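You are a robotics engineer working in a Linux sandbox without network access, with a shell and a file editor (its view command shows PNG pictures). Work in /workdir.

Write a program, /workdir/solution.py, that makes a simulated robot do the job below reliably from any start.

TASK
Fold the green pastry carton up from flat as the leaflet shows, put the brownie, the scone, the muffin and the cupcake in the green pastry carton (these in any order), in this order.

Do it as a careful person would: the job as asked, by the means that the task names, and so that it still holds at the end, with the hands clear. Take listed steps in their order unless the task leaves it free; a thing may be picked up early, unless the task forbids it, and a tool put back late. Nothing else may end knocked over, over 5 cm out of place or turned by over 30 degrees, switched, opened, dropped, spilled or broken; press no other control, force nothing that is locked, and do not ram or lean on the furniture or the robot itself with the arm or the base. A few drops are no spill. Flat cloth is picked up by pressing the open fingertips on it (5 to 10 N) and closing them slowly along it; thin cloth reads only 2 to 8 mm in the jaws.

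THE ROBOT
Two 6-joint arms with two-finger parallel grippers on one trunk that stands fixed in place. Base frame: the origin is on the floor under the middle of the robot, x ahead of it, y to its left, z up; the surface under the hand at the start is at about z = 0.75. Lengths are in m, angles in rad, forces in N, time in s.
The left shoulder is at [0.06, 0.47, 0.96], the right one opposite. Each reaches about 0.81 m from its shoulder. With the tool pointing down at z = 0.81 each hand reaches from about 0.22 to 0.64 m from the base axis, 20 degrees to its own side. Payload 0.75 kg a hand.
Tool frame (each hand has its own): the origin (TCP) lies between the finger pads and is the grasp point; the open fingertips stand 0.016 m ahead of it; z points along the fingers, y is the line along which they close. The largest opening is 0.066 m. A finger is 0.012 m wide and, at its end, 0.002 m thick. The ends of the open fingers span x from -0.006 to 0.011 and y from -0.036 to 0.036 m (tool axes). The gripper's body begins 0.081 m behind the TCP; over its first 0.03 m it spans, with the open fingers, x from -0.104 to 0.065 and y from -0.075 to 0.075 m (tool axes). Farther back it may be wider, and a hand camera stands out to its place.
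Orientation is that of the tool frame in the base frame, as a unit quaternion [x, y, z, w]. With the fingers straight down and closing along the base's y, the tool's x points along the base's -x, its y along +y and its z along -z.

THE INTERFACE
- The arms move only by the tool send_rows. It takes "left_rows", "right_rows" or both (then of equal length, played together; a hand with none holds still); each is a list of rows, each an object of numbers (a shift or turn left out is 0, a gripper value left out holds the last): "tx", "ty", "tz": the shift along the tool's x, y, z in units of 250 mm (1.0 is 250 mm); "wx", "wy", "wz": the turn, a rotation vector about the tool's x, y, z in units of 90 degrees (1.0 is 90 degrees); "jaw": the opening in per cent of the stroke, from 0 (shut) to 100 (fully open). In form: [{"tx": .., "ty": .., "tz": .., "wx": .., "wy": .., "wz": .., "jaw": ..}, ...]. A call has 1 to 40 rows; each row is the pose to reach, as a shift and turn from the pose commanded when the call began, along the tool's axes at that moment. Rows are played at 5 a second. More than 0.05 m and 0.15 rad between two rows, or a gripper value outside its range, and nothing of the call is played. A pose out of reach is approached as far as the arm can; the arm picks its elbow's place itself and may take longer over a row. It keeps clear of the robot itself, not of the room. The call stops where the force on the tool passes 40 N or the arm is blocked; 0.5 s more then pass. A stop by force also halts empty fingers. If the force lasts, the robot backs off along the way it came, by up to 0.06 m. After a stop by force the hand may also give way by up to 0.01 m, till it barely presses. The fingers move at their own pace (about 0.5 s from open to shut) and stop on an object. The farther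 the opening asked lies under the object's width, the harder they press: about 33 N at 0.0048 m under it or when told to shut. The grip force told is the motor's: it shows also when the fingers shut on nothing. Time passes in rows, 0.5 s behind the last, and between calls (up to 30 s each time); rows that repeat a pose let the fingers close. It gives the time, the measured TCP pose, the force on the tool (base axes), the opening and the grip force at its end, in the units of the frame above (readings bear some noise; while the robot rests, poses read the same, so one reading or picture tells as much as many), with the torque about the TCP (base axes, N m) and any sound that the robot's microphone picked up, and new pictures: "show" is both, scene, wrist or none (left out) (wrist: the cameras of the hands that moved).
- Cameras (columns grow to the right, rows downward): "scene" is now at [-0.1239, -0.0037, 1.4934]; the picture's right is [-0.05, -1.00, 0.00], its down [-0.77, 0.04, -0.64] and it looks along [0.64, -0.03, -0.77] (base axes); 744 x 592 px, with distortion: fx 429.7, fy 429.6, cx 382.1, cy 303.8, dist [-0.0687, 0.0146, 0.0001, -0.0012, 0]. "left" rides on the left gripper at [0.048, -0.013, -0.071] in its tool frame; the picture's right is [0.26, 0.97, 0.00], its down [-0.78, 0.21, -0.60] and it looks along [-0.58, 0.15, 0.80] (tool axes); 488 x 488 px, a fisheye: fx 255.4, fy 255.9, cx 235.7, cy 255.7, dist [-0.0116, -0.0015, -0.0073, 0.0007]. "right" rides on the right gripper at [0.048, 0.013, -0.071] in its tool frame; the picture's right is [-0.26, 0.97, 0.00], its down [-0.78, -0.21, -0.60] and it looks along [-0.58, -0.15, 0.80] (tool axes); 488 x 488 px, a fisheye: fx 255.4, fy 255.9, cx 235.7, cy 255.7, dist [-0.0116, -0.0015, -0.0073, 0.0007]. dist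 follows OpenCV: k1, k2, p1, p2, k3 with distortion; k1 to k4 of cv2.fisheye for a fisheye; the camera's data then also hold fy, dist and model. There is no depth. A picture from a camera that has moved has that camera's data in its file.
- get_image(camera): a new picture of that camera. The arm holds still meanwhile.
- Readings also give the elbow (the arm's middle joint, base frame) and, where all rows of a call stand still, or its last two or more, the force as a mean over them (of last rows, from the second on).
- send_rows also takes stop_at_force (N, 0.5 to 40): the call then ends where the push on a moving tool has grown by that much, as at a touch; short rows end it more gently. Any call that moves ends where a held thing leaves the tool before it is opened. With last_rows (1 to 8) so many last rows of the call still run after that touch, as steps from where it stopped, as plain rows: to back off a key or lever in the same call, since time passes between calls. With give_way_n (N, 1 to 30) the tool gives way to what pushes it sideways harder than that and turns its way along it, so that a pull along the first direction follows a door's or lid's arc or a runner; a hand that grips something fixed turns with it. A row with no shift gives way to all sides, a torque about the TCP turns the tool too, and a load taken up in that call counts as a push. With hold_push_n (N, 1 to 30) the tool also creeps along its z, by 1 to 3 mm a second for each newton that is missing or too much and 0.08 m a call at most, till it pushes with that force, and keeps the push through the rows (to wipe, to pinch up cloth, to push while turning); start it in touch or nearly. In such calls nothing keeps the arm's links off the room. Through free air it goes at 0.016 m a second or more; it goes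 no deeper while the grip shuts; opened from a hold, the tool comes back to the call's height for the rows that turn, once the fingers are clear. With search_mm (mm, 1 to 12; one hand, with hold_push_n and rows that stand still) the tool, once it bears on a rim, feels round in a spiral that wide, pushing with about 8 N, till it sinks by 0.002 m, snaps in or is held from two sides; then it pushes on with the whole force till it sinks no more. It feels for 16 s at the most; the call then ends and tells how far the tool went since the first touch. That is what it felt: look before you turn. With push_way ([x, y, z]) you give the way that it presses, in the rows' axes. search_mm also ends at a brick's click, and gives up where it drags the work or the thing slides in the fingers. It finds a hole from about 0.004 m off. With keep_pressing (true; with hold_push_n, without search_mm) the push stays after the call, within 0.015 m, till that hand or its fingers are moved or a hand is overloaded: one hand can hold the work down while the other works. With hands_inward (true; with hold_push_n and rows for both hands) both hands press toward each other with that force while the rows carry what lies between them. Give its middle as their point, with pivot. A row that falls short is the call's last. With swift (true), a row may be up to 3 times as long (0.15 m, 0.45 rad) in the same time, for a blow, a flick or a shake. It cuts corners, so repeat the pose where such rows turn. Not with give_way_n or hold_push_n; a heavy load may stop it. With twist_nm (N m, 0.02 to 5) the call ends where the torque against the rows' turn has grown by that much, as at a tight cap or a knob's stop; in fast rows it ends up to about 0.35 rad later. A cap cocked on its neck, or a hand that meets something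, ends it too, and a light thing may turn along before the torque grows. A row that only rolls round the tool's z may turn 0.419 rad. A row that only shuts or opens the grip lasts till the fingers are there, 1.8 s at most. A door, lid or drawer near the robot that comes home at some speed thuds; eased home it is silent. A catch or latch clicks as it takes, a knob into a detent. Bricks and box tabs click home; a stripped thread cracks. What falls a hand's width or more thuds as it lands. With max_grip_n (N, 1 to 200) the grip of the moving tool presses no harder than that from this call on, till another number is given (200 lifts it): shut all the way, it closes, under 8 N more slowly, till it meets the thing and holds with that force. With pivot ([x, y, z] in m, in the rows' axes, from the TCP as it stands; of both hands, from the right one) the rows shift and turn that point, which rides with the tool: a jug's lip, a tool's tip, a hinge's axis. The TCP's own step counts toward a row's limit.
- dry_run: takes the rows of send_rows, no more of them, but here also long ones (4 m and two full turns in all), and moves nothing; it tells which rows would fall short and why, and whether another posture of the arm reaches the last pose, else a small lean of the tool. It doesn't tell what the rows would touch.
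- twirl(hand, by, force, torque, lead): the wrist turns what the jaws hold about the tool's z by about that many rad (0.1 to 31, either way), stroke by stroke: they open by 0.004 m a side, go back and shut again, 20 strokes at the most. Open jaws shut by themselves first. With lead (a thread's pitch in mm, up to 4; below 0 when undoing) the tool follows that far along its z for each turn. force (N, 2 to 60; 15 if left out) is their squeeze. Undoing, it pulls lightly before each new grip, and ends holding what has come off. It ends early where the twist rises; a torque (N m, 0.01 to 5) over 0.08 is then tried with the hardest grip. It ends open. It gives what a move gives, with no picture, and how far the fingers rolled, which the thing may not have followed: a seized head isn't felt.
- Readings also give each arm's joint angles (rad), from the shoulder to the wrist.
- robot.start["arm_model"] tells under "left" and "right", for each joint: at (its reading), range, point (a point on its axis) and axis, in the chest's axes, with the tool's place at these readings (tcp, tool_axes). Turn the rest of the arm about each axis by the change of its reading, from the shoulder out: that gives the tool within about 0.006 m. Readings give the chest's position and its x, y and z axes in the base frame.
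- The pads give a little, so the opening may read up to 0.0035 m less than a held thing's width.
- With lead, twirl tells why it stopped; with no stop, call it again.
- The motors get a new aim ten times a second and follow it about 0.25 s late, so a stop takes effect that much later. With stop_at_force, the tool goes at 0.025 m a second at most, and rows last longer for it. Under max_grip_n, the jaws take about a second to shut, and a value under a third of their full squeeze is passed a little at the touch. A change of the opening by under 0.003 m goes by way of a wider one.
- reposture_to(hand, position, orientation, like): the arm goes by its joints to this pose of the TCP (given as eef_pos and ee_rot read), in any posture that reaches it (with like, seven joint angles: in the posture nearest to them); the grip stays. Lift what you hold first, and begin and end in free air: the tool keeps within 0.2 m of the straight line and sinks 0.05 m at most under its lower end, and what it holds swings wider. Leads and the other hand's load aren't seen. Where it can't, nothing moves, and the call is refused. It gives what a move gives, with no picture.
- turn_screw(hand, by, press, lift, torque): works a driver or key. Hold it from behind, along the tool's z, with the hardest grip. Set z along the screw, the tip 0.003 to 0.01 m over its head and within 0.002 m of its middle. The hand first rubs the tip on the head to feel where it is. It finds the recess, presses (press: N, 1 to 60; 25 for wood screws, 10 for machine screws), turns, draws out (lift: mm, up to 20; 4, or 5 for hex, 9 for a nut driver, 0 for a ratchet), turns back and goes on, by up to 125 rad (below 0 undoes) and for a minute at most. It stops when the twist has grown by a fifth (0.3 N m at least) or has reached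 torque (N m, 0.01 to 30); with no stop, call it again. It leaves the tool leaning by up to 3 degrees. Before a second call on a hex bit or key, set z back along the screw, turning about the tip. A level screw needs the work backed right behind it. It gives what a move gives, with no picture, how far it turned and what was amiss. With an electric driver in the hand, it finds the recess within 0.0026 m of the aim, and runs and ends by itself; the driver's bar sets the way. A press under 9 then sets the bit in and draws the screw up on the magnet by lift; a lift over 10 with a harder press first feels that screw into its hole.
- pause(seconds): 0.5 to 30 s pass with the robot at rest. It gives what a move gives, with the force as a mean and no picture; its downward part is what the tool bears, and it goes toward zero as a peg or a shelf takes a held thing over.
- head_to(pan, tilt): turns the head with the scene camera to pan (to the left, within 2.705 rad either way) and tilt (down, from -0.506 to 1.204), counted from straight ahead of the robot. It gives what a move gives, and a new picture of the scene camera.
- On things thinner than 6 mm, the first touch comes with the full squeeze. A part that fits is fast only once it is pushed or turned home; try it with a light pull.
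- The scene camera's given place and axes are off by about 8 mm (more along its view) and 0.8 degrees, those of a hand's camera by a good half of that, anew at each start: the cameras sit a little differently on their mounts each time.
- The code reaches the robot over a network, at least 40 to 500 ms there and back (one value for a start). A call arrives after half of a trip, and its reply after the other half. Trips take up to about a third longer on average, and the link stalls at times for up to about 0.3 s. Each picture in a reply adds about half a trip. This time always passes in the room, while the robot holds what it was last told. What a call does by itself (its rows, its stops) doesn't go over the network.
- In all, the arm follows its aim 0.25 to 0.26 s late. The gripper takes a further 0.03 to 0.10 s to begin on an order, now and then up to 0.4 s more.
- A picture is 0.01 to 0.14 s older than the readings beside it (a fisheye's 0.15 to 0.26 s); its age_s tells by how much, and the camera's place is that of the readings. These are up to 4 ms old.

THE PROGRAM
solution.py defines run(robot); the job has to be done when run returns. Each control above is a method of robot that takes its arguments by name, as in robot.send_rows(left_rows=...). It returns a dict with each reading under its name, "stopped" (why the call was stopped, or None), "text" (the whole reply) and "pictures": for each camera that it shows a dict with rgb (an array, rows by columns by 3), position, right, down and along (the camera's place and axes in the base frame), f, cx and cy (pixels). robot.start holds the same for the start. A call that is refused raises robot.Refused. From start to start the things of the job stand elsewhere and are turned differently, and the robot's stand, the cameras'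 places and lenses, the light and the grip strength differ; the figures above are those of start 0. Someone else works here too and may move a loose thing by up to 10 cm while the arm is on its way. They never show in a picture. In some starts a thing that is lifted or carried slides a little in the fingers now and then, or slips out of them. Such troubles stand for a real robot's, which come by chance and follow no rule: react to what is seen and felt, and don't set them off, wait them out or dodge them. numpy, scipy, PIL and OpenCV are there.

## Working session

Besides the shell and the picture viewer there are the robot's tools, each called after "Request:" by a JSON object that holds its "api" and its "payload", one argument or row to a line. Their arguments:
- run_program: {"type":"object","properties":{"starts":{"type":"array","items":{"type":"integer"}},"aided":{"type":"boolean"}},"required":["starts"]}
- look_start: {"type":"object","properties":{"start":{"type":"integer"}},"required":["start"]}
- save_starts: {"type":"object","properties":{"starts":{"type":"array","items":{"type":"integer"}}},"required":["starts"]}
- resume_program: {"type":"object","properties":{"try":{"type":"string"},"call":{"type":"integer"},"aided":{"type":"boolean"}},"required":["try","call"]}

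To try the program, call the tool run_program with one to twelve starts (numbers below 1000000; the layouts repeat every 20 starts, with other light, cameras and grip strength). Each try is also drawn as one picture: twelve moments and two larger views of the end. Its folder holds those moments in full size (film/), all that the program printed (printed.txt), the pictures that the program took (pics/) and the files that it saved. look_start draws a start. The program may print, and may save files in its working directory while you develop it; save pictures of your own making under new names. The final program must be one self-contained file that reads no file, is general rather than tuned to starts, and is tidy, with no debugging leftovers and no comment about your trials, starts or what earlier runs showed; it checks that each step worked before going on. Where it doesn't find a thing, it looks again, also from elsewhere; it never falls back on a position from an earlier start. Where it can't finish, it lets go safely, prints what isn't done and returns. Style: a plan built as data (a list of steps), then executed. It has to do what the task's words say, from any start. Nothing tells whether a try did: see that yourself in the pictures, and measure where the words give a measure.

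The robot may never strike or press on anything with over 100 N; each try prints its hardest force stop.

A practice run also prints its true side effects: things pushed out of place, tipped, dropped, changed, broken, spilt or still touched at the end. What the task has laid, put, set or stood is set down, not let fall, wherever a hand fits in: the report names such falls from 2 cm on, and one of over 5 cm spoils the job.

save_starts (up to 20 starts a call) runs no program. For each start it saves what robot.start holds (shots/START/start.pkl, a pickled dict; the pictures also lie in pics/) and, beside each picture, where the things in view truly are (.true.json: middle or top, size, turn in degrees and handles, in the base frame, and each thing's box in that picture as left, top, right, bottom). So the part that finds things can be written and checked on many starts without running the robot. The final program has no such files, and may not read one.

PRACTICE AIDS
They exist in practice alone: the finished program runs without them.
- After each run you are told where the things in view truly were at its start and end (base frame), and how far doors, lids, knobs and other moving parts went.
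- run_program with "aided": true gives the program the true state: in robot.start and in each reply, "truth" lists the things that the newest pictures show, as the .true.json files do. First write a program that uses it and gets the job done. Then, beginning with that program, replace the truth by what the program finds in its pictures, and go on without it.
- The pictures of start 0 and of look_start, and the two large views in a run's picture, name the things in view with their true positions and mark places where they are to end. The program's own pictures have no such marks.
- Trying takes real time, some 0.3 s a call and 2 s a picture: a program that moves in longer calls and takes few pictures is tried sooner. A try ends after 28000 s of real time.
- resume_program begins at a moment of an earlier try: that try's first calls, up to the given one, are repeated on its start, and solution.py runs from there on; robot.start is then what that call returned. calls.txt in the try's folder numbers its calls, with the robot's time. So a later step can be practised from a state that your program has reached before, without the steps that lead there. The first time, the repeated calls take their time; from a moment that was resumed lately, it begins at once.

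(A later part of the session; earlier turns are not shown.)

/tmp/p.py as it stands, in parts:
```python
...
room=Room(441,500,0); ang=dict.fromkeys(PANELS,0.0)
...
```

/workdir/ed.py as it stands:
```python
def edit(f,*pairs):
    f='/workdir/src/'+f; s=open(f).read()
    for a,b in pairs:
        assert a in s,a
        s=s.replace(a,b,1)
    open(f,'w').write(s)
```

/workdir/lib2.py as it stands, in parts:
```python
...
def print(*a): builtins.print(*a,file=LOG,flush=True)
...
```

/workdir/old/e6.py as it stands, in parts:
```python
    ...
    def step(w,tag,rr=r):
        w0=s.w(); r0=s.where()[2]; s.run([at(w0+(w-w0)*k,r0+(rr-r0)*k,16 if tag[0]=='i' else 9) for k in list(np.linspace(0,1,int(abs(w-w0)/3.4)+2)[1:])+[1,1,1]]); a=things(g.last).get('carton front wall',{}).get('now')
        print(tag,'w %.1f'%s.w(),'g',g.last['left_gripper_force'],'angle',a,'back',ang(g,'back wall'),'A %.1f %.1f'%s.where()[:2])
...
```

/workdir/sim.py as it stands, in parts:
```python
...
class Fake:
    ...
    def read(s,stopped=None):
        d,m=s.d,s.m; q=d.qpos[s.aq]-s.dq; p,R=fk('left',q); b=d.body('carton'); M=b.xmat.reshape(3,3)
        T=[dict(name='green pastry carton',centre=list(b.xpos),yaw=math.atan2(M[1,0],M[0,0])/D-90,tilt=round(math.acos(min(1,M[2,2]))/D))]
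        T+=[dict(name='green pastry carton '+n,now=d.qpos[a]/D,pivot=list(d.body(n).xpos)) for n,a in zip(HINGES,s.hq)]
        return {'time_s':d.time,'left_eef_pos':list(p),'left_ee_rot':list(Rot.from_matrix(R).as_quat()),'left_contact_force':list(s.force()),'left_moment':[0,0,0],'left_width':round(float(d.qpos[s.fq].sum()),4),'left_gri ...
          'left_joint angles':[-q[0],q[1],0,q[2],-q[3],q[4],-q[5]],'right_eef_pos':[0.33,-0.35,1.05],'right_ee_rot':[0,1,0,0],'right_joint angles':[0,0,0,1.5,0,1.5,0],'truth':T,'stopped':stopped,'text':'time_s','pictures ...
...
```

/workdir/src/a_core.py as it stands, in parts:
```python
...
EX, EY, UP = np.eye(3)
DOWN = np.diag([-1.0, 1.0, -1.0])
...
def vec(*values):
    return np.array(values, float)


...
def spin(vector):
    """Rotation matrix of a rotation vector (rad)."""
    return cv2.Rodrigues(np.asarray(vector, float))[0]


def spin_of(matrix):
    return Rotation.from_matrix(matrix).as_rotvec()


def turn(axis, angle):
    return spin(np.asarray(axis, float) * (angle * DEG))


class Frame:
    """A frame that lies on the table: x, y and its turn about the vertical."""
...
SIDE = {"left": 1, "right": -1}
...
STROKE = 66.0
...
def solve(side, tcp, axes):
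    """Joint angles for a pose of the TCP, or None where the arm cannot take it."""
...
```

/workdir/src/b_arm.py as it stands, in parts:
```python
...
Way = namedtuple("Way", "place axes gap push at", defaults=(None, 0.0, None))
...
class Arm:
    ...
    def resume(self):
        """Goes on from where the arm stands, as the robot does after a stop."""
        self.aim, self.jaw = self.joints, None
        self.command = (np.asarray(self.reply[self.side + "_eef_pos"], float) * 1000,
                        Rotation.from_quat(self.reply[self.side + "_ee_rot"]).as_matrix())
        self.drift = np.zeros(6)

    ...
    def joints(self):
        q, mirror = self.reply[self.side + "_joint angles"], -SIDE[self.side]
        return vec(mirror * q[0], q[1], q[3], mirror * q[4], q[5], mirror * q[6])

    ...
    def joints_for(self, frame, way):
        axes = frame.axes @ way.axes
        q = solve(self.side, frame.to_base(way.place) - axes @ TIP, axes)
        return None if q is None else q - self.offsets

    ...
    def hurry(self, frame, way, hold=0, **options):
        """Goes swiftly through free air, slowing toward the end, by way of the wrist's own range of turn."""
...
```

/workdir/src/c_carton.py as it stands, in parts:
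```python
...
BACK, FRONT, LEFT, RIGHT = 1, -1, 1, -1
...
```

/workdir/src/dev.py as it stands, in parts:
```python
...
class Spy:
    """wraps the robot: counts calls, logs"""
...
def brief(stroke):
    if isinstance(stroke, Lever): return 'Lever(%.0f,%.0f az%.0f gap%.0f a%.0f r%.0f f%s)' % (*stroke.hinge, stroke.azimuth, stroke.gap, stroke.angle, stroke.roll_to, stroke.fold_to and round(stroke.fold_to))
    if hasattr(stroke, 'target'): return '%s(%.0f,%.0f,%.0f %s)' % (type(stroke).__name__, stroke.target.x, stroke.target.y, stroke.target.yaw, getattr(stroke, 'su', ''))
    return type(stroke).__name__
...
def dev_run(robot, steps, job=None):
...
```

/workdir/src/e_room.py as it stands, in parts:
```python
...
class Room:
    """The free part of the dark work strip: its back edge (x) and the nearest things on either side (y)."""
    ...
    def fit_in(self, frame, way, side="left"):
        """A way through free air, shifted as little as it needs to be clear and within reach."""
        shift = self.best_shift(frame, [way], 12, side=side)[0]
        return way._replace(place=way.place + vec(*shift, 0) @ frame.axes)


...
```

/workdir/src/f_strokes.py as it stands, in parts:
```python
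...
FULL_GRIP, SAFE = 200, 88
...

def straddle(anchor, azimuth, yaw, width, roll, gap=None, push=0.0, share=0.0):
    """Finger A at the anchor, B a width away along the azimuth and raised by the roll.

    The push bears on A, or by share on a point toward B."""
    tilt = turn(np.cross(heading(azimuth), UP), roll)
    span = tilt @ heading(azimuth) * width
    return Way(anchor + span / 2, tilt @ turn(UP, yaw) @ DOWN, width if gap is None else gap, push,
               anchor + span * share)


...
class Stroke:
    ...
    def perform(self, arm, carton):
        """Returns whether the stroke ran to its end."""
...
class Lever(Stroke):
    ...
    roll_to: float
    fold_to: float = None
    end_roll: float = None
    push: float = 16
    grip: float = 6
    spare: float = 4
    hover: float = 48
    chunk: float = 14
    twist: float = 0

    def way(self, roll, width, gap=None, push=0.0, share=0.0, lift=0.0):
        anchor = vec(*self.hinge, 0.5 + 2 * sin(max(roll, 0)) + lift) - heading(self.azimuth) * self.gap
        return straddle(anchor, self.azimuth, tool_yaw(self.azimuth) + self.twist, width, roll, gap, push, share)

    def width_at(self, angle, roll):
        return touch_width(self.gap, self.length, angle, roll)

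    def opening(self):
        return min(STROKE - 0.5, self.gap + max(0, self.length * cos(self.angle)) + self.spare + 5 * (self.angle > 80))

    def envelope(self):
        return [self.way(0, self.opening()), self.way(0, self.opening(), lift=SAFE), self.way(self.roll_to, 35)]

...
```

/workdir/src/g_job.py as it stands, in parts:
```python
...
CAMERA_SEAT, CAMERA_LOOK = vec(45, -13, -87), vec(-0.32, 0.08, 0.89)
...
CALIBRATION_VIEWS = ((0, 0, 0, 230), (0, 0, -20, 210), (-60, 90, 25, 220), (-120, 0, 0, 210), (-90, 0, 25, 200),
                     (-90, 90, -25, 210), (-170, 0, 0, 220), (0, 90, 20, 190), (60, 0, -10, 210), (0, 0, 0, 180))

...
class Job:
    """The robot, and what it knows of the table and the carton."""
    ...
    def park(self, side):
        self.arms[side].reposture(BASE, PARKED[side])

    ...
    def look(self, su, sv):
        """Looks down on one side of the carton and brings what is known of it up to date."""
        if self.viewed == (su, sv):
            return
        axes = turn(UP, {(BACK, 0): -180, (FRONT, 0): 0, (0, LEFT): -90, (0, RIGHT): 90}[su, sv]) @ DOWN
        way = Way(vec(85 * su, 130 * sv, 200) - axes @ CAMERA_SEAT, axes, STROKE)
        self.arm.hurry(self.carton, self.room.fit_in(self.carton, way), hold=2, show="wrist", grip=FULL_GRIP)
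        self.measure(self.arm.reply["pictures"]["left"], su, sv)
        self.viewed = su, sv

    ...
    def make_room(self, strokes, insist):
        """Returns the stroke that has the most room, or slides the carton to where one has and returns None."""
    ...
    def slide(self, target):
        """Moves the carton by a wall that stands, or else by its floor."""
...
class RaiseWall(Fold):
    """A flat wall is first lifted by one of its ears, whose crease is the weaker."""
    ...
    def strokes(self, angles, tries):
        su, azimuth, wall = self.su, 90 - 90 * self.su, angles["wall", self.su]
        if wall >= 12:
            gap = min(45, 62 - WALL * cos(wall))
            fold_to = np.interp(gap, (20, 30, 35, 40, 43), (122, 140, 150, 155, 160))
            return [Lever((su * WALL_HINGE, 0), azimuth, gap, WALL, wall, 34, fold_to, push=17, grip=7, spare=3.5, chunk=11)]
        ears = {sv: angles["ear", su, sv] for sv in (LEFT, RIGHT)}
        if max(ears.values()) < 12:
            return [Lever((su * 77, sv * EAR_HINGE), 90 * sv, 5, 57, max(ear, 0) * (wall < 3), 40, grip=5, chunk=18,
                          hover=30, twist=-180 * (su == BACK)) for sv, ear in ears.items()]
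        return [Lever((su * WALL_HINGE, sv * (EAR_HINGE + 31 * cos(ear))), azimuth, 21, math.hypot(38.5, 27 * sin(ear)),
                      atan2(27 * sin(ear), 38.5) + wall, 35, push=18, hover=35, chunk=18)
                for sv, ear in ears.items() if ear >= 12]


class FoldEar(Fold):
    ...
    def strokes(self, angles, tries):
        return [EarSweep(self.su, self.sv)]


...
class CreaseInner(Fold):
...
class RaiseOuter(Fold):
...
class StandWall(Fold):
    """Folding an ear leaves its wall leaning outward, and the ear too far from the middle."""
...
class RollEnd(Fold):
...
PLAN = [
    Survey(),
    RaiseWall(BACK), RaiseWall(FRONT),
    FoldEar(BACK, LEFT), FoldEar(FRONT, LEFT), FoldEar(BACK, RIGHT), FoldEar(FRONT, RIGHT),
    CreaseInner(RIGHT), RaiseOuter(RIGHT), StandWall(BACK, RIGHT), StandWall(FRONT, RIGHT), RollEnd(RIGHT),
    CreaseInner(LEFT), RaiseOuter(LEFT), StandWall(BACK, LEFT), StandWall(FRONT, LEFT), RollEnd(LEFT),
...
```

```bash
cd /workdir && python3 - <<'E'
from ed import edit
edit('f_strokes.py',('    twist: float = 0\n',''),(' + self.twist, width, roll, gap',', width, roll, gap'),
('''        return [self.way(0, self.opening()), self.way(0, self.opening(), lift=SAFE), self.way(self.roll_to, 35)]''',
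'''        rolled = self.way(self.roll_to, 35 if self.fold_to else self.width_at(self.roll_to + 8, self.roll_to))
        return [self.way(0, self.opening()), self.way(0, self.opening(), lift=SAFE), rolled]'''))
edit('g_job.py',('''40, grip=5, chunk=18,
                          hover=30, twist=-180 * (su == BACK)) for''','''40, grip=5, chunk=18,
                          hover=30) for'''),
('''        axes = turn(UP, {(BACK, 0): -180, (FRONT, 0): 0, (0, LEFT): -90, (0, RIGHT): 90}[su, sv]) @ DOWN
        way = Way(vec(85 * su, 130 * sv, 200) - axes @ CAMERA_SEAT, axes, STROKE)
        self.arm.hurry(self.carton, self.room.fit_in(self.carton, way), hold=2, show="wrist", grip=FULL_GRIP)
''','''        facing = {(BACK, 0): -180, (FRONT, 0): 0, (0, LEFT): -90, (0, RIGHT): 90}[su, sv]
        for share in (1, 0.9, 0.8, 0.7, 0.5):
            axes = turn(UP, facing * share) @ DOWN
            way = self.room.fit_in(self.carton, Way(vec(85 * su, 130 * sv, 200) - axes @ CAMERA_SEAT, axes, STROKE))
            joints = self.arm.joints_for(self.carton, way)
            if joints is not None and -0.6 < joints[5] * np.sign(-facing) < 2.8:
                break
        self.arm.hurry(self.carton, way, hold=2, show="wrist", grip=FULL_GRIP)
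'''),('(-170, 0, 0, 220)','(-155, 0, 0, 220)'))
E
python3 /tmp/p.py | head -2; cat > src/x3.py <<'E'
Job.measure = aided_measure
def run(robot): dev_run(robot, PLAN)
E
sh b.sh a_core.py b_arm.py c_carton.py d_vision.py e_room.py f_strokes.py g_job.py dev.py x3.py
cat > fake.py <<'E'
# kinematic stand-in for the robot: checks that the program runs and that rows are legal
import sys; src=open('/workdir/solution.py').read()
import os; os.makedirs('/tmp/fake',exist_ok=True); os.chdir('/tmp/fake'); exec(src)
out=pickle.load(open('/workdir/runs/044_start0/cal.pkl','rb'))
class Fake:
    class Refused(Exception): pass
    def __init__(s): s.start=dict(out[1][1]); s.r=dict(s.start); s.cmd={}; s.t=0
    def put(s,side,p,R):
        q=solve(side,p,R)
        if q is None: print('UNREACHABLE',p); return
        m=-SIDE[side]; s.r[side+'_joint angles']=[m*q[0],q[1],0,q[2],m*q[3],q[4],m*q[5]]; s.r[side+'_eef_pos']=p/1e3; s.r[side+'_ee_rot']=Rotation.from_matrix(R).as_quat(); s.cmd[side]=(p,R)
    def reply(s,dt): s.t+=dt+0.8; s.r=dict(s.r,time_s=s.t,text='',stopped=None); return s.r
    def reposture_to(s,hand,position,orientation,like): s.put(hand,np.array(position)*1e3,Rotation.from_quat(orientation).as_matrix()); return s.reply(2)
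    def send_rows(s,**k):
        for side in SIDE:
            rows=k.get(side+'_rows')
            if not rows: continue
            p0,R0=s.cmd[side]; last=(p0,R0); f=3 if k.get('swift') else 1; assert len(rows)<=40
            for r in rows:
                p=p0+R0@vec(r['tx'],r['ty'],r['tz'])*250; R=R0@spin(vec(r['wx'],r['wy'],r['wz'])*math.pi/2)
                assert np.linalg.norm(p-last[0])<=50*f and np.linalg.norm(spin_of(last[1].T@R))<=0.15*f
                s.put(side,p,R); last=(p,R)
                if 'jaw' in r: s.r[side+'_width']=min(0.066,r['jaw']*0.00066+0.004)
        return s.reply(0.2*len(rows))
E
cat > /tmp/q.py <<'E'
exec(open('/workdir/fake.py').read())
fk=Fake(); spy=Spy(fk); job=Job(spy); job.park('left'); job.room=Room(441,500,-100); job.carton=Frame(320,200,0); job.measure=lambda *a:None
a=job.angles
def go(step,**k):
    t,c=fk.t,spy.calls; job.look(*step.side); st=job.make_room(step.strokes(a,0),False); ok=st and job.perform(st); print(step.text,st and brief(st),ok,'%.0f s %d calls'%(fk.t-t,spy.calls-c))
for su in (1,-1):
    go(RaiseWall(su)); a['ear',su,1]=20; go(RaiseWall(su)); a['wall',su]=22; go(RaiseWall(su)); a['wall',su]=65; go(RaiseWall(su)); a['wall',su]=88
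for s in PLAN[3:7]: go(s)
for sv in (-1,1):
    go(CreaseInner(sv)); a['inner',sv]=30; go(CreaseInner(sv)); a['inner',sv]=70; go(RaiseOuter(sv)); a['outer',sv]=25; go(RaiseOuter(sv)); a['outer',sv]=56; go(StandWall(1,sv)); go(RollEnd(sv))
job.slide(Frame(330,260,0)); a['wall',1]=a['wall',-1]=0; job.slide(Frame(320,200,0)); print(fk.t)
E
python3 /tmp/q.py
```

```text
earend1 Lever [200   0] [352 294] True
earend1 Lever [200 168] [352 434] TrueTraceback (most recent call last):
  File "/tmp/q.py", line 7, in <module>
    go(RaiseWall(su)); a['ear',su,1]=20; go(RaiseWall(su)); a['wall',su]=22; go(RaiseWall(su)); a['wall',su]=65; go(RaiseWall(su)); a['wall',su]=88
    ~~^^^^^^^^^^^^^^^
  File "/tmp/q.py", line 5, in go
    t,c=fk.t,spy.calls; job.look(*step.side); st=job.make_room(step.strokes(a,0),False); ok=st and job.perform(st); print(step.text,st and brief(st),ok,'%.0f s %d calls'%(fk.t-t,spy.calls-c))
                        ~~~~~~~~^^^^^^^^^^^^
  File "<string>", line 1116, in look
  File "<string>", line 331, in hurry
  File "<string>", line 296, in follow
  File "<string>", line 1357, in call
  File "<string>", line 24, in send_rows
TypeError: object of type 'NoneType' has no len()
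```

```bash
cd /workdir && sed -i 's/            rows=k.get(side+._rows.)/            if not k.get(side+"_rows"): continue\n            rows=k[side+"_rows"]/' fake.py && python3 /tmp/q.py
```

```text
raise the back wall Lever(77,98 az90 gap5 a0 r40 fNone) True 21 s 8 calls
raise the back wall Lever(61,128 az0 gap21 a13 r35 fNone) True 18 s 8 calls
raise the back wall None None 12 s 4 calls
raise the back wall Lever(61,0 az0 gap44 a65 r34 f160) True 21 s 9 calls
raise the front wall Lever(-77,98 az90 gap5 a0 r40 fNone) True 18 s 8 calls
raise the front wall None None 11 s 5 calls
raise the front wall Lever(-61,0 az180 gap23 a22 r34 f127) True 21 s 10 calls
raise the front wall Lever(-61,0 az180 gap44 a65 r34 f160) True 20 s 9 calls
fold in the left back ear EarSweep True 17 s 6 calls
fold in the left front ear EarSweep True 19 s 6 calls
fold in the right back ear EarSweep True 17 s 6 calls
fold in the right front ear EarSweep True 19 s 6 calls
crease the right inner wall Lever(0,-148 az-90 gap21 a0 r36 fNone) True 18 s 8 calls
crease the right inner wall Lever(0,-148 az-90 gap25 a30 r28 f152) True 20 s 9 calls
raise the right end wall Lever(0,-101 az-90 gap7 a0 r36 fNone) True 20 s 9 calls
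raise the right end wall Lever(0,-101 az-90 gap18 a25 r34 f104) True 20 s 10 calls
stand the back wall upright Lever(61,0 az0 gap22 a88 r6 f91) True 16 s 7 calls
roll the right end over and lock it RollOver True 39 s 14 calls
crease the left inner wall Lever(0,148 az90 gap21 a0 r36 fNone) True 18 s 8 calls
crease the left inner wall Lever(0,148 az90 gap25 a30 r28 f152) True 20 s 9 calls
raise the left end wall Lever(0,101 az90 gap7 a0 r36 fNone) True 20 s 9 calls
raise the left end wall Lever(0,101 az90 gap18 a25 r34 f104) True 20 s 10 calls
stand the back wall upright Lever(61,0 az0 gap22 a88 r6 f91) True 15 s 7 calls
roll the left end over and lock it RollOver True 38 s 14 calls
499.79999999999956
```

Request:
{"api": "run_program", "payload": {
  "starts": [2,8,0,10],
  "aided": true
}}

```text
start 2: the program ran to its end; ended at 235 s after 110 calls; force stops 0; side effects: none; picture: runs/046_start2/film.png
truly, at the start (base frame, m): green pastry carton middle [0.285, 0.171, 0.751], turned -86.0 degrees; brownie middle [0.352, -0.206, 0.767], turned -102.0 degrees; green pastry carton inside top [0.289, 0.171, 0.752], turned -86.0 degrees; scone middle [0.264, -0.187, 0.77], turned -92.0 degrees; muffin middle [0.284, -0.099, 0.776], turned -87.0 degrees; cupcake middle [0.372, -0.118, 0.78], turned -97.0 degrees; green pastry carton right back ear middle [0.374, 0.052, 0.751], turned to 0.0 degrees (shut 90.0, open 0.0); green pastry carton right outer wall middle [0.294, 0.049, 0.751], turned to 0.0 degrees (shut 90.0, open 0.0); green pastry carton back wall middle [0.367, 0.177, 0.751], turned to 0.0 degrees (shut 90.0, open 0.0); green pastry carton right wall top middle [0.296, 0.026, 0.751], turned to 0.0 degrees (shut 90.0, open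 0.0); green pastry carton right inner wall middle [0.297, 0.003, 0.751], turned to 0.0 degrees (shut 90.0, open 0.0); steel platter middle [0.318, -0.153, 0.755], turned -102.0 degrees; green pastry carton right front ear middle [0.214, 0.04, 0.751], turned to 0.0 degrees (shut 90.0, open 0.0); green pastry carton front wall middle [0.203, 0.164, 0.751], turned to 0.0 degrees (shut 90.0, open 0.0); open cake box middle [0.528, 0.155, 0.784], turned -94.0 degrees; order card middle [0.5, 0.0, 0.75], turned -88.0 degrees
truly, at the end (base frame, m): green pastry carton middle [0.245, 0.167, 0.751], turned -90.0 degrees; brownie middle [0.352, -0.206, 0.767], turned -102.0 degrees; green pastry carton inside top [0.249, 0.167, 0.752], turned -90.0 degrees; scone middle [0.264, -0.187, 0.77], turned -92.0 degrees; muffin middle [0.284, -0.099, 0.776], turned -87.0 degrees; cupcake middle [0.372, -0.118, 0.78], turned -97.0 degrees; green pastry carton back wall middle [0.317, 0.166, 0.77], turned to 61.5 degrees (shut 90.0, open 0.0); green pastry carton right back ear middle [0.307, 0.043, 0.773], turned to 20.5 degrees (shut 90.0, open 0.0); green pastry carton right outer wall middle [0.245, 0.045, 0.751], turned to 0.4 degrees (shut 90.0, open 0.0); green pastry carton front wall middle [0.163, 0.167, 0.751], turned to 0.3 degrees (shut 90.0, open 0.0); green pastry carton left back ear middle [0.317, 0.291, 0.768], turned to -1.2 degrees (shut 90.0, open 0.0); green pastry carton left outer wall middle [0.246, 0.289, 0.751], turned to 0.1 degrees (shut 90.0, open 0.0); green pastry carton right wall top middle [0.245, 0.022, 0.751], turned to 0.1 degrees (shut 90.0, open 0.0); green pastry carton left wall top middle [0.246, 0.312, 0.751], turned to 1.0 degrees (shut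 90.0, open 0.0); green pastry carton right inner wall middle [0.244, -0.001, 0.752], turned to 1.1 degrees (shut 90.0, open 0.0); green pastry carton right front ear middle [0.164, 0.043, 0.751], turned to 0.4 degrees (shut 90.0, open 0.0)
truly, parts that move: green pastry carton right back ear turns from 90 (shut) to 0 (open) degrees: 0 at the start, 0 to 52.4 on the way, 20.5 at the end; green pastry carton right outer wall turns from 90 (shut) to 0 (open) degrees: 0 at the start, -10.7 to 2.6 on the way, 0.4 at the end; green pastry carton back wall turns from 90 (shut) to 0 (open) degrees: 0 at the start, 0 to 116.3 on the way, 61.5 at the end; green pastry carton right wall top turns from 90 (shut) to 0 (open) degrees: 0 at the start, 0 to 4.2 on the way, 0.1 at the end; green pastry carton right inner wall turns from 90 (shut) to 0 (open) degrees: 0 at the start, 0 to 4.9 on the way, 1.1 at the end; green pastry carton right front ear turns from 90 (shut) to 0 (open) degrees: 0 at the start, 0 to 2.4 on the way, 0.4 at the end; green pastry carton front wall turns from 90 (shut) to 0 (open) degrees: 0 at the start, 0 to 0.4 on the way, 0.3 at the end; green pastry carton left back ear turns from 90 (shut) to 0 (open) degrees: 0 at the start, -1.5 to 0 on the way, -1.2 at the end

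start 8: the program ran to its end; ended at 322 s after 134 calls; force stops 3, the hardest at 40 N; side effects: none; picture: runs/046_start8/film.png
truly, at the start (base frame, m): green pastry carton middle [0.44, 0.225, 0.751], turned -85.0 degrees; brownie middle [0.459, -0.153, 0.767], turned -88.0 degrees; green pastry carton inside top [0.444, 0.225, 0.752], turned -85.0 degrees; scone middle [0.369, -0.155, 0.77], turned -78.0 degrees; muffin middle [0.366, -0.065, 0.776], turned -73.0 degrees; cupcake middle [0.456, -0.063, 0.78], turned -83.0 degrees; green pastry carton front wall middle [0.358, 0.218, 0.751], turned to 0.0 degrees (shut 90.0, open 0.0); green pastry carton right front ear middle [0.37, 0.094, 0.751], turned to 0.0 degrees (shut 90.0, open 0.0); green pastry carton right outer wall middle [0.45, 0.103, 0.751], turned to 0.0 degrees (shut 90.0, open 0.0); green pastry carton right wall top middle [0.452, 0.08, 0.751], turned to 0.0 degrees (shut 90.0, open 0.0); green pastry carton right inner wall middle [0.453, 0.057, 0.751], turned to 0.0 degrees (shut 90.0, open 0.0); steel platter middle [0.413, -0.109, 0.755], turned -88.0 degrees; green pastry carton back wall middle [0.522, 0.231, 0.751], turned to 0.0 degrees (shut 90.0, open 0.0); green pastry carton right back ear middle [0.53, 0.107, 0.751], turned to 0.0 degrees (shut 90.0, open 0.0); green pastry carton left front ear middle [0.35, 0.343, 0.751], turned to 0.0 degrees (shut 90.0, open 0.0); green pastry carton left outer wall middle [0.431, 0.346, 0.751], turned to 0.0 degrees (shut 90.0, open 0.0)
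truly, at the end (base frame, m): green pastry carton middle [0.223, 0.274, 0.001], turned 117.0 degrees; brownie middle [0.459, -0.153, 0.767], turned -88.0 degrees; green pastry carton inside top [0.22, 0.273, 0.002], turned 117.0 degrees; scone middle [0.369, -0.155, 0.77], turned -78.0 degrees; muffin middle [0.366, -0.065, 0.776], turned -73.0 degrees; cupcake middle [0.456, -0.063, 0.78], turned -83.0 degrees; open cake box middle [0.628, 0.205, 0.784], turned -94.0 degrees; order card middle [0.6, 0.05, 0.75], turned -88.0 degrees; steel platter middle [0.413, -0.109, 0.755], turned -88.0 degrees; open cake box middle [0.624, 0.46, 0.784], turned -87.0 degrees; right open cake box lid middle [0.745, 0.197, 0.793], turned to -114.2 degrees (shut 90.0, open -25.0); pastry carton leaflet middle [0.41, 0.638, 0.883], turned -89.0 degrees; right open cake box right dust flap middle [0.747, 0.117, 0.81], turned to 57.7 degrees (shut 89.0, open 0.0); right open cake box left dust flap middle [0.758, 0.274, 0.811], turned to 61.3 degrees (shut 89.0, open 0.0); ink pad middle [0.599, -0.105, 0.757], turned -90.0 degrees; sponge middle [0.63, -0.32, 0.766]
truly, parts that move: green pastry carton front wall turns from 90 (shut) to 0 (open) degrees: 0 at the start, -1.8 to 0.4 on the way, -1.8 at the end; green pastry carton right front ear turns from 90 (shut) to 0 (open) degrees: 0 at the start, 0 to 1.3 on the way, 0.4 at the end; green pastry carton right outer wall turns from 90 (shut) to 0 (open) degrees: 0 at the start, 0 to 1.4 on the way, 0.2 at the end; green pastry carton right wall top turns from 90 (shut) to 0 (open) degrees: 0 at the start, -0.1 to 0.8 on the way, 0.4 at the end; green pastry carton right inner wall turns from 90 (shut) to 0 (open) degrees: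 0 at the start, -0.1 to 0 on the way, -0.1 at the end; green pastry carton back wall turns from 90 (shut) to 0 (open) degrees: 0 at the start, 0 to 151.4 on the way, 84.9 at the end; green pastry carton right back ear turns from 90 (shut) to 0 (open) degrees: 0 at the start, -31.6 to 0.3 on the way, -3.8 at the end; green pastry carton left front ear turns from 90 (shut) to 0 (open) degrees: 0 at the start, 0 to 5.3 on the way, 0.1 at the end

start 0: the program ran to its end; ended at 471 s after 222 calls; force stops 1, the hardest at 40 N; side effects: none; picture: runs/046_start0/film.png
truly, at the start (base frame, m): green pastry carton middle [0.287, 0.125, 0.751], turned -83.0 degrees; brownie middle [0.363, -0.296, 0.767], turned -105.0 degrees; green pastry carton inside top [0.291, 0.126, 0.752], turned -83.0 degrees; scone middle [0.276, -0.274, 0.77], turned -95.0 degrees; muffin middle [0.299, -0.187, 0.776], turned -90.0 degrees; cupcake middle [0.386, -0.209, 0.78], turned -100.0 degrees; sponge middle [0.53, -0.32, 0.766]; green pastry carton right outer wall middle [0.303, 0.004, 0.751], turned to 0.0 degrees (shut 90.0, open 0.0); green pastry carton right wall top middle [0.306, -0.019, 0.751], turned to 0.0 degrees (shut 90.0, open 0.0); green pastry carton right inner wall middle [0.308, -0.041, 0.751], turned to 0.0 degrees (shut 90.0, open 0.0); green pastry carton right front ear middle [0.223, -0.008, 0.751], turned to 0.0 degrees (shut 90.0, open 0.0); green pastry carton right back ear middle [0.383, 0.012, 0.751], turned to 0.0 degrees (shut 90.0, open 0.0); green pastry carton front wall middle [0.206, 0.115, 0.751], turned to 0.0 degrees (shut 90.0, open 0.0); green pastry carton back wall middle [0.369, 0.136, 0.751], turned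 to 0.0 degrees (shut 90.0, open 0.0); marker pen middle [0.53, -0.22, 0.759], turned -2.0 degrees; steel platter middle [0.331, -0.242, 0.755], turned -105.0 degrees
truly, at the end (base frame, m): green pastry carton middle [0.306, 0.102, 0.751], turned -89.0 degrees; brownie middle [0.363, -0.296, 0.767], turned -105.0 degrees; green pastry carton inside top [0.31, 0.102, 0.752], turned -89.0 degrees; scone middle [0.276, -0.274, 0.77], turned -95.0 degrees; muffin middle [0.299, -0.187, 0.776], turned -90.0 degrees; cupcake middle [0.386, -0.209, 0.78], turned -100.0 degrees; green pastry carton front wall middle [0.223, 0.101, 0.751], turned to 0.0 degrees (shut 90.0, open 0.0); green pastry carton back wall middle [0.368, 0.104, 0.772], turned to 85.6 degrees (shut 90.0, open 0.0); green pastry carton left front ear middle [0.222, 0.225, 0.757], turned to 12.2 degrees (shut 90.0, open 0.0); green pastry carton left outer wall middle [0.303, 0.224, 0.751], turned to -0.0 degrees (shut 90.0, open 0.0); green pastry carton right outer wall middle [0.308, -0.02, 0.751], turned to 0.0 degrees (shut 90.0, open 0.0); green pastry carton left back ear middle [0.372, 0.227, 0.77], turned to -15.1 degrees (shut 90.0, open 0.0); green pastry carton left wall top middle [0.302, 0.247, 0.751], turned to 0.6 degrees (shut 90.0, open 0.0); green pastry carton right front ear middle [0.228, -0.024, 0.751], turned to 0.9 degrees (shut 90.0, open 0.0); green pastry carton right back ear middle [0.378, -0.02, 0.77], turned to -15.5 degrees (shut 90.0, open 0.0); green pastry carton right wall top middle [0.309, -0.043, 0.751], turned to 0.1 degrees (shut 90.0, open 0.0)
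truly, parts that move: green pastry carton right outer wall turns from 90 (shut) to 0 (open) degrees: 0 at the start, 0 to 1.1 on the way, 0 at the end; green pastry carton right wall top turns from 90 (shut) to 0 (open) degrees: 0 at the start, 0 to 0.3 on the way, 0.1 at the end; green pastry carton right inner wall turns from 90 (shut) to 0 (open) degrees: 0 at the start, -0.1 to 0 on the way, -0.1 at the end; green pastry carton right front ear turns from 90 (shut) to 0 (open) degrees: 0 at the start, 0 to 1 on the way, 0.9 at the end; green pastry carton right back ear turns from 90 (shut) to 0 (open) degrees: 0 at the start, -34.1 to 0 on the way, -15.5 at the end; green pastry carton front wall turns from 90 (shut) to 0 (open) degrees: 0 at the start, -0.1 to 0.7 on the way, 0 at the end; green pastry carton back wall turns from 90 (shut) to 0 (open) degrees: 0 at the start, 0 to 152.2 on the way, 85.6 at the end; green pastry carton left outer wall turns from 90 (shut) to 0 (open) degrees: 0 at the start, -4.3 to 8.8 on the way, -0 at the end

start 10: the program ran to its end; ended at 262 s after 139 calls; force stops 1, the hardest at 40 N; side effects: none; picture: runs/046_start10/film.png
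truly, at the start (base frame, m): green pastry carton middle [0.421, 0.205, 0.751], turned -113.0 degrees; brownie middle [0.466, -0.23, 0.767], turned -99.0 degrees; green pastry carton inside top [0.425, 0.204, 0.752], turned -113.0 degrees; scone middle [0.377, -0.216, 0.77], turned -89.0 degrees; muffin middle [0.392, -0.127, 0.776], turned -84.0 degrees; cupcake middle [0.48, -0.142, 0.78], turned -94.0 degrees; green pastry carton right front ear middle [0.298, 0.123, 0.751], turned to 0.0 degrees (shut 90.0, open 0.0); steel platter middle [0.429, -0.179, 0.755], turned -99.0 degrees; green pastry carton right outer wall middle [0.373, 0.093, 0.751], turned to 0.0 degrees (shut 90.0, open 0.0); green pastry carton right wall top middle [0.363, 0.072, 0.751], turned to 0.0 degrees (shut 90.0, open 0.0); green pastry carton right inner wall middle [0.354, 0.051, 0.751], turned to 0.0 degrees (shut 90.0, open 0.0); green pastry carton front wall middle [0.346, 0.238, 0.751], turned to 0.0 degrees (shut 90.0, open 0.0); green pastry carton right back ear middle [0.445, 0.059, 0.751], turned to 0.0 degrees (shut 90.0, open 0.0); green pastry carton back wall middle [0.496, 0.173, 0.751], turned to 0.0 degrees (shut 90.0, open 0.0); marker pen middle [0.63, -0.27, 0.759], turned -2.0 degrees; ink pad middle [0.599, -0.155, 0.757], turned -90.0 degrees
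truly, at the end (base frame, m): green pastry carton middle [0.33, 0.253, 0.751], turned -118.0 degrees; brownie middle [0.466, -0.23, 0.767], turned -99.0 degrees; green pastry carton inside top [0.333, 0.251, 0.752], turned -118.0 degrees; scone middle [0.377, -0.216, 0.77], turned -89.0 degrees; muffin middle [0.392, -0.127, 0.776], turned -84.0 degrees; cupcake middle [0.48, -0.142, 0.78], turned -94.0 degrees; green pastry carton back wall middle [0.397, 0.217, 0.766], turned to 44.7 degrees (shut 90.0, open 0.0); green pastry carton right back ear middle [0.333, 0.112, 0.771], turned to 20.3 degrees (shut 90.0, open 0.0); green pastry carton right outer wall middle [0.273, 0.145, 0.751], turned to 0.2 degrees (shut 90.0, open 0.0); green pastry carton right wall top middle [0.263, 0.124, 0.751], turned to 0.7 degrees (shut 90.0, open 0.0); green pastry carton front wall middle [0.257, 0.291, 0.751], turned to 1.0 degrees (shut 90.0, open 0.0); green pastry carton right inner wall middle [0.252, 0.104, 0.751], turned to -0.0 degrees (shut 90.0, open 0.0); green pastry carton left back ear middle [0.454, 0.328, 0.765], turned to 0.0 degrees (shut 90.0, open 0.0); green pastry carton right front ear middle [0.201, 0.179, 0.751], turned to 0.3 degrees (shut 90.0, open 0.0); green pastry carton left outer wall middle [0.386, 0.361, 0.751], turned to 0.3 degrees (shut 90.0, open 0.0); green pastry carton left wall top middle [0.397, 0.381, 0.751], turned to 0.2 degrees (shut 90.0, open 0.0)
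truly, parts that move: green pastry carton right front ear turns from 90 (shut) to 0 (open) degrees: 0 at the start, 0 to 4.5 on the way, 0.3 at the end; green pastry carton right outer wall turns from 90 (shut) to 0 (open) degrees: 0 at the start, -0.1 to 4.7 on the way, 0.2 at the end; green pastry carton right wall top turns from 90 (shut) to 0 (open) degrees: 0 at the start, 0 to 1 on the way, 0.7 at the end; green pastry carton right inner wall turns from 90 (shut) to 0 (open) degrees: 0 at the start, 0 to 0 on the way, -0 at the end; green pastry carton front wall turns from 90 (shut) to 0 (open) degrees: 0 at the start, 0 to 1.6 on the way, 1 at the end; green pastry carton right back ear turns from 90 (shut) to 0 (open) degrees: 0 at the start, 0 to 45.5 on the way, 20.3 at the end; green pastry carton back wall turns from 90 (shut) to 0 (open) degrees: 0 at the start, 0 to 92.2 on the way, 44.7 at the end; green pastry carton left front ear turns from 90 (shut) to 0 (open) degrees: 0 at the start, 0 to 0 on the way, 0 at the end
```

```bash
cd /workdir; for s in 2 8 0 10; do echo "--- $s"; cut -c1-170 runs/046_start$s/log.txt | sed 's/ L e/ e/; s/ o[0-9?/-]*//g' | awk '{ if ($1=="at") printf("  -> %s\n", substr($0,8)); else printf("%s%s", $0, ($1 ~ /^#/)?"":"\n") }' | head -42; done
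```

```text
--- 2
== find the flat carton #0 t0 real 0
  cal [ 0.  -0.7  0.8 -3.2  1.4 -2.1] [ 6.3  1.8 -5.8] carton 272.5 167.1 3.1 true 284.6 170.6 4.3 room 423 369 -43
== raise the back wall #13 t31 real 51
  -> 273,167,3 W 0/0 e0/? R e0/0
 #14 t35 Lever(77,-98 az-90 gap5 a0 r40 fNone) slack 48  -> 272,168,4 W 0/-0 e0/? R e1/-0
 #20 t52 Lever(77,-98 az-90 gap5 a1 r40 fNone) slack 50  -> 275,173,1 W 0/-0 e-0/? R e20/-0
 #28 t73 Lever(61,-128 az0 gap21 a13 r35 fNone) slack 25  -> 269,174,2 W 11/-0 e-0/? R e22/1
 #36 t89 Lever(61,-127 az0 gap21 a26 r35 fNone) slack 32  -> 261,175,3 W 18/0 e-0/? R e24/1
 #44 t107 Lever(61,0 az0 gap22 a18 r34 f125) slack 12  -> 247,174,3 W 27/0 e-0/? R e24/1
 #53 t125 Drag(267,162,3 ) slack 29  -> 266,160,4 W 26/0 e-0/? R e24/1
 #57 t138 Lever(61,0 az0 gap24 a26 r34 f130) slack 14  TEXT #65 ["left handutf reach, approached as far as the arm can: row 2 (row 2: the arm would meet the robot's body; short by 0.004 m and 0.0 rad)"]
  -> 233,164,-2 W 62/0 e-1/? R e20/0
 #70 t160 Drag(285,160,-2 ) slack 16  TEXT #73 ["left handutf reach, approached as far as the arm can: row 2 (row 2: the arm would meet the robot's body; short by 0.006 m and 0.0 rad)"]
  -> 234,164,-2 W 62/0 e-1/? R e20/0
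 #78 t175 Drag(286,160,-2 ) slack 17  TEXT #81 ["left handutf reach, approached as far as the arm can: row 2 (row 2: the arm would meet the robot's body; short by 0.005 m and 0.0 rad)"]
  -> 234,164,-2 W 62/0 e-1/? R e20/0
 #86 t190 Drag(286,160,-2 ) slack 17  TEXT #89 ["left handutf reach, approached as far as the arm can: row 2 (row 2: the arm would meet the robot's body; short by 0.004 m and 0.0 rad)"]
  -> 234,164,-2 W 62/0 e-1/? R e20/0
 #94 t205 Drag(286,160,-2 ) slack 17  TEXT #97 ["left handutf reach, approached as far as the arm can: row 2 (row 2: the arm would meet the robot's body; short by 0.005 m and 0.0 rad)"]
  -> 233,164,-2 W 62/0 e-1/? R e20/0
 #102 t220 Drag(285,160,-2 ) slack 16  TEXT #105 ["left handutf reach, approached as far as the arm can: row 2 (row 2: the arm would meet the robot's body; short by 0.004 m and 0.0 rad)"]
  -> 233,164,-2 W 62/0 e-1/? R e20/0
FAILED Unfinished('the flap does not stay up')
end #110 t235 real 349
--- 8
== find the flat carton #0 t0 real 0
  cal [-0.  -0.9  1.  -2.6 -0.5  1.6] [1.4 1.7 0.2] carton 435.8 217.9 3.6 true 440.0 224.8 4.6 room 538 420 -20
== raise the back wall #13 t32 real 50
  -> 436,218,4 W 0/0 e0/? R e0/0
 #14 t36 Drag(424,190,4 ) slack 88  -> 431,196,3 W 0/0 e0/? R e0/0
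 #18 t49 Lever(77,98 az90 gap5 a0 r40 fNone) slack 14  -> 435,192,5 W -0/0 e17/? R e0/?
 #26 t70 Drag(407,196,5 ) slack 88  -> 410,199,6 W 0/0 e17/? R e0/0
 #30 t84 Lever(61,128 az0 gap21 a12 r35 fNone) slack 17  -> 400,200,5 W 12/0 e18/? R e0/?
 #38 t102 Lever(61,0 az0 gap21 a12 r34 f123) slack 15  -> 396,198,5 W 25/0 e18/? R e0/0
 #47 t122 Lever(61,0 az0 gap24 a25 r34 f129) slack 22  TEXT #56 ['stops so far: 1, the hardest at 40 N', 'stopped in row 2 (left hand): the forcen the tool passed its limit at 40 N (the readings are from after the stop); 
  TEXT #57 ['stops so far: 1, the hardest at 40 N']
  TEXT #58 ['stops so far: 1, the hardest at 40 N']
  TEXT #59 ['stops so far: 1, the hardest at 40 N']
  TEXT #60 ['stops so far: 1, the hardest at 40 N']
  TEXT #61 ['stops so far: 1, the hardest at 40 N']
  -> 375,195,6 W 35/0 e17/? R e0/?
 #61 t146 Lever(61,0 az0 gap28 a35 r34 f136) slack 47  TEXT #62 ['stops so far: 1, the hardest at 40 N']
  TEXT #63 ['stops so far: 1, the hardest at 40 N']
  TEXT #64 ['stops so far: 1, the hardest at 40 N']
  TEXT #65 ['stops so far: 1, the hardest at 40 N']
  TEXT #66 ['stops so far: 1, the hardest at 40 N']
  TEXT #67 ['stops so far: 1, the hardest at 40 N']
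  TEXT #68 ['stops so far: 1, the hardest at 40 N']
  TEXT #69 ['stops so far: 1, the hardest at 40 N']
  TEXT #70 ['stops so far: 1, the hardest at 40 N']
  -> 370,194,6 W 62/0 e7/? R e-1/1
 #70 t166 Lever(61,0 az0 gap42 a62 r34 f158) slack 66  TEXT #71 ['stops so far: 1, the hardest at 40 N']
  TEXT #72 ['stops so far: 1, the hardest at 40 N']
  TEXT #73 ['stops so far: 1, the hardest at 40 N']
  TEXT #74 ['stops so far: 1, the hardest at 40 N']
  TEXT #75 ['stops so far: 1, the hardest at 40 N']
  TEXT #76 ['stops so far: 1, the hardest at 40 N']
  TEXT #77 ['stops so far: 1, the hardest at 40 N']
  TEXT #78 ['stops so far: 2, the hardest at 40 N', 'stopped in row 5 (left hand): the forcen the tool passed its limit at 40 N (the readings are from after the stop); 
  TEXT #79 ['stops so far: 2, the hardest at 40 N']
  TEXT #80 ['stops so far: 2, the hardest at 40 N']
  TEXT #81 ['stops so far: 2, the hardest at 40 N']
  TEXT #82 ['stops so far: 2, the hardest at 40 N']
  TEXT #83 ['stops so far: 2, the hardest at 40 N']
  -> 351,190,8 W 77/0 e-2/? R e-8/1
 #83 t190 Lever(61,0 az0 gap45 a77 r34 f160) slack 79  TEXT #84 ['stops so far: 2, the hardest at 40 N']
  TEXT #85 ['stops so far: 2, the hardest at 40 N']
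--- 0
== find the flat carton #0 t0 real 0
  cal [ 0.  -0.4  0.7  2.3 -2.7  2.3] [-3.7 -0.8 -2.4] carton 298.3 132.1 7.8 true 287.4 125.2 7.1 room 452 446 -126
== raise the back wall #13 t34 real 46
  -> 298,132,8 W 0/0 e0/? R e0/0
 #14 t38 Lever(77,98 az90 gap5 a0 r40 fNone) slack 69  -> 302,128,9 W 0/-0 e18/? R e-0/-0
 #22 t60 Lever(61,128 az0 gap21 a12 r35 fNone) slack 39  -> 289,124,9 W 14/-0 e17/? R e0/0
 #30 t78 Lever(61,0 az0 gap21 a14 r34 f124) slack 40  -> 279,121,9 W 26/0 e17/? R e-0/0
 #39 t99 Lever(61,0 az0 gap24 a26 r34 f129) slack 28  -> 272,119,10 W 62/0 e8/? R e-0/1
 #49 t121 Lever(61,0 az0 gap42 a62 r34 f159) slack 3  TEXT #54 ["left handutf reach, approached as far as the arm can: row 2 (row 2: the arm would meet the robot's body; short by 0.004 m and 0.052 rad)"]
  -> 249,115,12 W 62/0 e9/? R e-0/1
 #59 t141 Drag(293,115,12 ) slack 27  TEXT #61 ["left handutf reach, approached as far as the arm can: row 6 (row 6: the arm would meet the robot's body; short by 0.015 m and 0.0 rad)"]
  -> 249,115,12 W 62/0 e9/? R e-0/1
 #66 t156 Drag(293,115,12 ) slack 27  -> 292,113,12 W 62/0 e9/? R e-0/1
 #70 t170 Lever(61,0 az0 gap42 a62 r34 f158) slack 23  -> 284,111,12 W 78/0 e-2/? R e-9/0
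 #79 t192 Carry(296,111,0 1) slack 82  -> 296,110,0 W 78/0 e-2/? R e-9/0
 #84 t205 Lever(61,0 az0 gap45 a78 r34 f160) slack 24  -> 288,108,-1 W 82/0 e-3/? R e-9/0
 #92 t224 Lever(61,0 az0 gap45 a82 r34 f160) slack 16  -> 282,108,-0 W 86/1 e-15/? R e-16/0
== raise the front wall #100 t244 real 375
  -> 282,108,-0 W 86/1 e-15/0 R e-16/0
 #101 t248 Carry(314,108,0 1) slack 91  -> 313,109,-1 W 86/1 e-15/0 R e-16/0
 #106 t261 Lever(-77,98 az90 gap5 a0 r40 fNone) slack 20  TEXT #111 ["left handutf reach, approached as far as the arm can: row 2 (row 2: the arm would meet the robot's body; short by 0.003 m and 0.052 rad)"]
  -> 312,96,1 W 86/0 e-15/9 R e-16/0
 #116 t281 Lever(-77,-98 az-90 gap5 a0 r40 fNone) slack 20  TEXT #119 ["left handutf reach, approached as far as the arm can: row 6 (row 6: the arm would meet the robot's body; short by 0.006 m and 0.017 rad)"]
  -> 315,104,1 W 86/-0 e-15/9 R e-16/1
 #124 t295 Lever(-77,-98 az-90 gap5 a1 r40 fNone) slack 23  TEXT #127 ["left handutf reach, approached as far as the arm can: row 7 (row 7: the arm would meet the robot's body; short by 0.004 m and 0.0 rad)"]
  -> 316,107,0 W 86/0 e-15/9 R e-16/1
 #132 t309 Lever(-77,-98 az-90 gap5 a1 r40 fNone) slack 23  TEXT #135 ["left handutf reach, approached as far as the arm can: row 6 (row 6: the arm would meet the robot's body; short by 0.004 m and 0.0 rad)"]
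  -> 316,107,0 W 86/-0 e-15/9 R e-16/1
 #140 t323 Lever(-77,-98 az-90 gap5 a1 r40 fNone) slack 23  TEXT #143 ["left handutf reach, approached as far as the arm can: row 7 (row 7: the arm would meet the robot's body; short by 0.009 m and 0.017 rad)"]
  -> 316,108,0 W 86/-0 e-15/9 R e-16/1
 #148 t337 Lever(-77,-98 az-90 gap5 a1 r40 fNone) slack 23  TEXT #151 ["left handutf reach, approached as far as the arm can: row 7 (row 7: the arm would meet the robot's body; short by 0.007 m and 0.017 rad)"]
  -> 316,108,0 W 86/0 e-15/9 R e-16/1
 #156 t352 Lever(-77,-98 az-90 gap5 a1 r40 fNone) slack 23  TEXT #159 ["left handutf reach, approached as far as the arm can: row 7 (row 7: the arm would meet the robot's body; short by 0.005 m and 0.017 rad)"]
  -> 316,109,0 W 86/-0 e-15/9 R e-16/1
 #164 t366 Lever(-77,-98 az-90 gap5 a1 r40 fNone) slack 23  TEXT #167 ["left handutf reach, approached as far as the arm can: row 7 (row 7: the arm would meet the robot's body; short by 0.011 m and 0.017 rad)"]
  -> 316,109,0 W 86/0 e-15/9 R e-16/1
 #172 t380 Lever(-77,-98 az-90 gap5 a1 r40 fNone) slack 23  TEXT #175 ["left handutf reach, approached as far as the arm can: row 7 (row 7: the arm would meet the robot's body; short by 0.007 m and 0.017 rad)"]
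  -> 316,109,0 W 86/-0 e-15/9 R e-16/1
 #180 t395 Lever(-77,-98 az-90 gap5 a1 r40 fNone) slack 23  TEXT #183 ["left handutf reach, approached as far as the arm can: row 7 (row 7: the arm would meet the robot's body; short by 0.009 m and 0.017 rad)"]
  -> 316,110,0 W 86/-0 e-15/9 R e-16/1
 #188 t409 Lever(-77,-98 az-90 gap5 a1 r40 fNone) slack 23  TEXT #191 ["left handutf reach, approached as far as the arm can: row 7 (row 7: the arm would meet the robot's body; short by 0.009 m and 0.017 rad)"]
  -> 316,110,-0 W 86/0 e-15/9 R e-16/1
--- 10
== find the flat carton #0 t0 real 0
  cal [-0.   0.2 -0.8 -2.8  1.7 -1.4] [0.6 0.3 3.9] carton 416.3 195.3 -24.2 true 421.0 205.4 -23.4 room 538 433 -83
== raise the back wall #13 t30 real 46
  -> 416,195,-24 W 0/0 e0/? R e0/0
 #14 t34 Lever(77,-98 az-90 gap5 a0 r40 fNone) slack 25  -> 415,197,-24 W -0/-0 e-0/? R e8/0
 #21 t53 Lever(77,-98 az-90 gap5 a8 r40 fNone) slack 26  -> 422,201,-26 W 0/0 e0/? R e18/0
 #30 t72 Lever(61,-128 az0 gap21 a12 r35 fNone) slack 34  -> 414,207,-26 W 14/0 e-0/? R e21/1
 #38 t89 Lever(61,0 az0 gap21 a14 r34 f124) slack 6  -> 400,214,-26 W 21/0 e-0/? R e20/1
 #48 t107 Lever(61,0 az0 gap23 a21 r34 f127) slack 21  -> 387,217,-26 W 25/1 e-0/? R e20/1
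 #58 t125 Lever(61,0 az0 gap24 a25 r34 f129) slack 36  -> 376,221,-27 W 29/1 e-0/? R e20/0
 #68 t143 Lever(61,0 az0 gap25 a29 r34 f131) slack 48  -> 359,228,-26 W 35/1 e-0/? R e20/0
 #78 t160 Lever(61,0 az0 gap28 a35 r34 f136) slack 67  -> 336,239,-26 W 45/1 e-0/? R e20/0
 #88 t178 Lever(61,0 az0 gap32 a45 r34 f144) slack 79  TEXT #92 ['stops so far: 1, the hardest at 40 N', 'stopped in row 1 (left hand): the forcen the tool passed its limit at 40 N (the readings are from after the stop); 
  TEXT #93 ['stops so far: 1, the hardest at 40 N']
  TEXT #94 ['stops so far: 1, the hardest at 40 N']
  TEXT #95 ['stops so far: 1, the hardest at 40 N']
  TEXT #96 ['stops so far: 1, the hardest at 40 N']
  TEXT #97 ['stops so far: 1, the hardest at 40 N']
  -> 337,239,-26 W 45/1 e0/? R e20/0
 #97 t192 Lever(61,0 az0 gap32 a45 r34 f144) slack 80  TEXT #98 ['stops so far: 1, the hardest at 40 N']
  TEXT #99 ['stops so far: 1, the hardest at 40 N']
  TEXT #100 ['stops so far: 1, the hardest at 40 N']
  TEXT #101 ['stops so far: 1, the hardest at 40 N']
  TEXT #102 ["left handutf reach, approached as far as the arm can: row 1 (row 1: the arm can't take that pose from this posture; short by 0.008 m and 0.052 rad)", 's
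  TEXT #103 ['stops so far: 1, the hardest at 40 N']
  TEXT #104 ['stops so far: 1, the hardest at 40 N']
  TEXT #105 ['stops so far: 1, the hardest at 40 N']
  TEXT #106 ['stops so far: 1, the hardest at 40 N']
  TEXT #107 ['stops so far: 1, the hardest at 40 N']
  -> 327,244,-28 W 45/1 e0/? R e20/0
 #107 t208 Lever(61,0 az0 gap32 a45 r34 f144) slack 70  TEXT #108 ['stops so far: 1, the hardest at 40 N']
  TEXT #109 ['stops so far: 1, the hardest at 40 N']
  TEXT #110 ['stops so far: 1, the hardest at 40 N']
  TEXT #111 ['stops so far: 1, the hardest at 40 N']
  TEXT #112 ['stops so far: 1, the hardest at 40 N']
  TEXT #113 ['stops so far: 1, the hardest at 40 N']
  TEXT #114 ['stops so far: 1, the hardest at 40 N']
  TEXT #115 ['stops so far: 1, the hardest at 40 N']
  -> 327,244,-28 W 45/1 e0/? R e20/0
 #115 t222 Lever(61,0 az0 gap32 a45 r34 f144) slack 70  TEXT #116 ['stops so far: 1, the hardest at 40 N']
  TEXT #117 ['stops so far: 1, the hardest at 40 N']
  TEXT #118 ['stops so far: 1, the hardest at 40 N']
```

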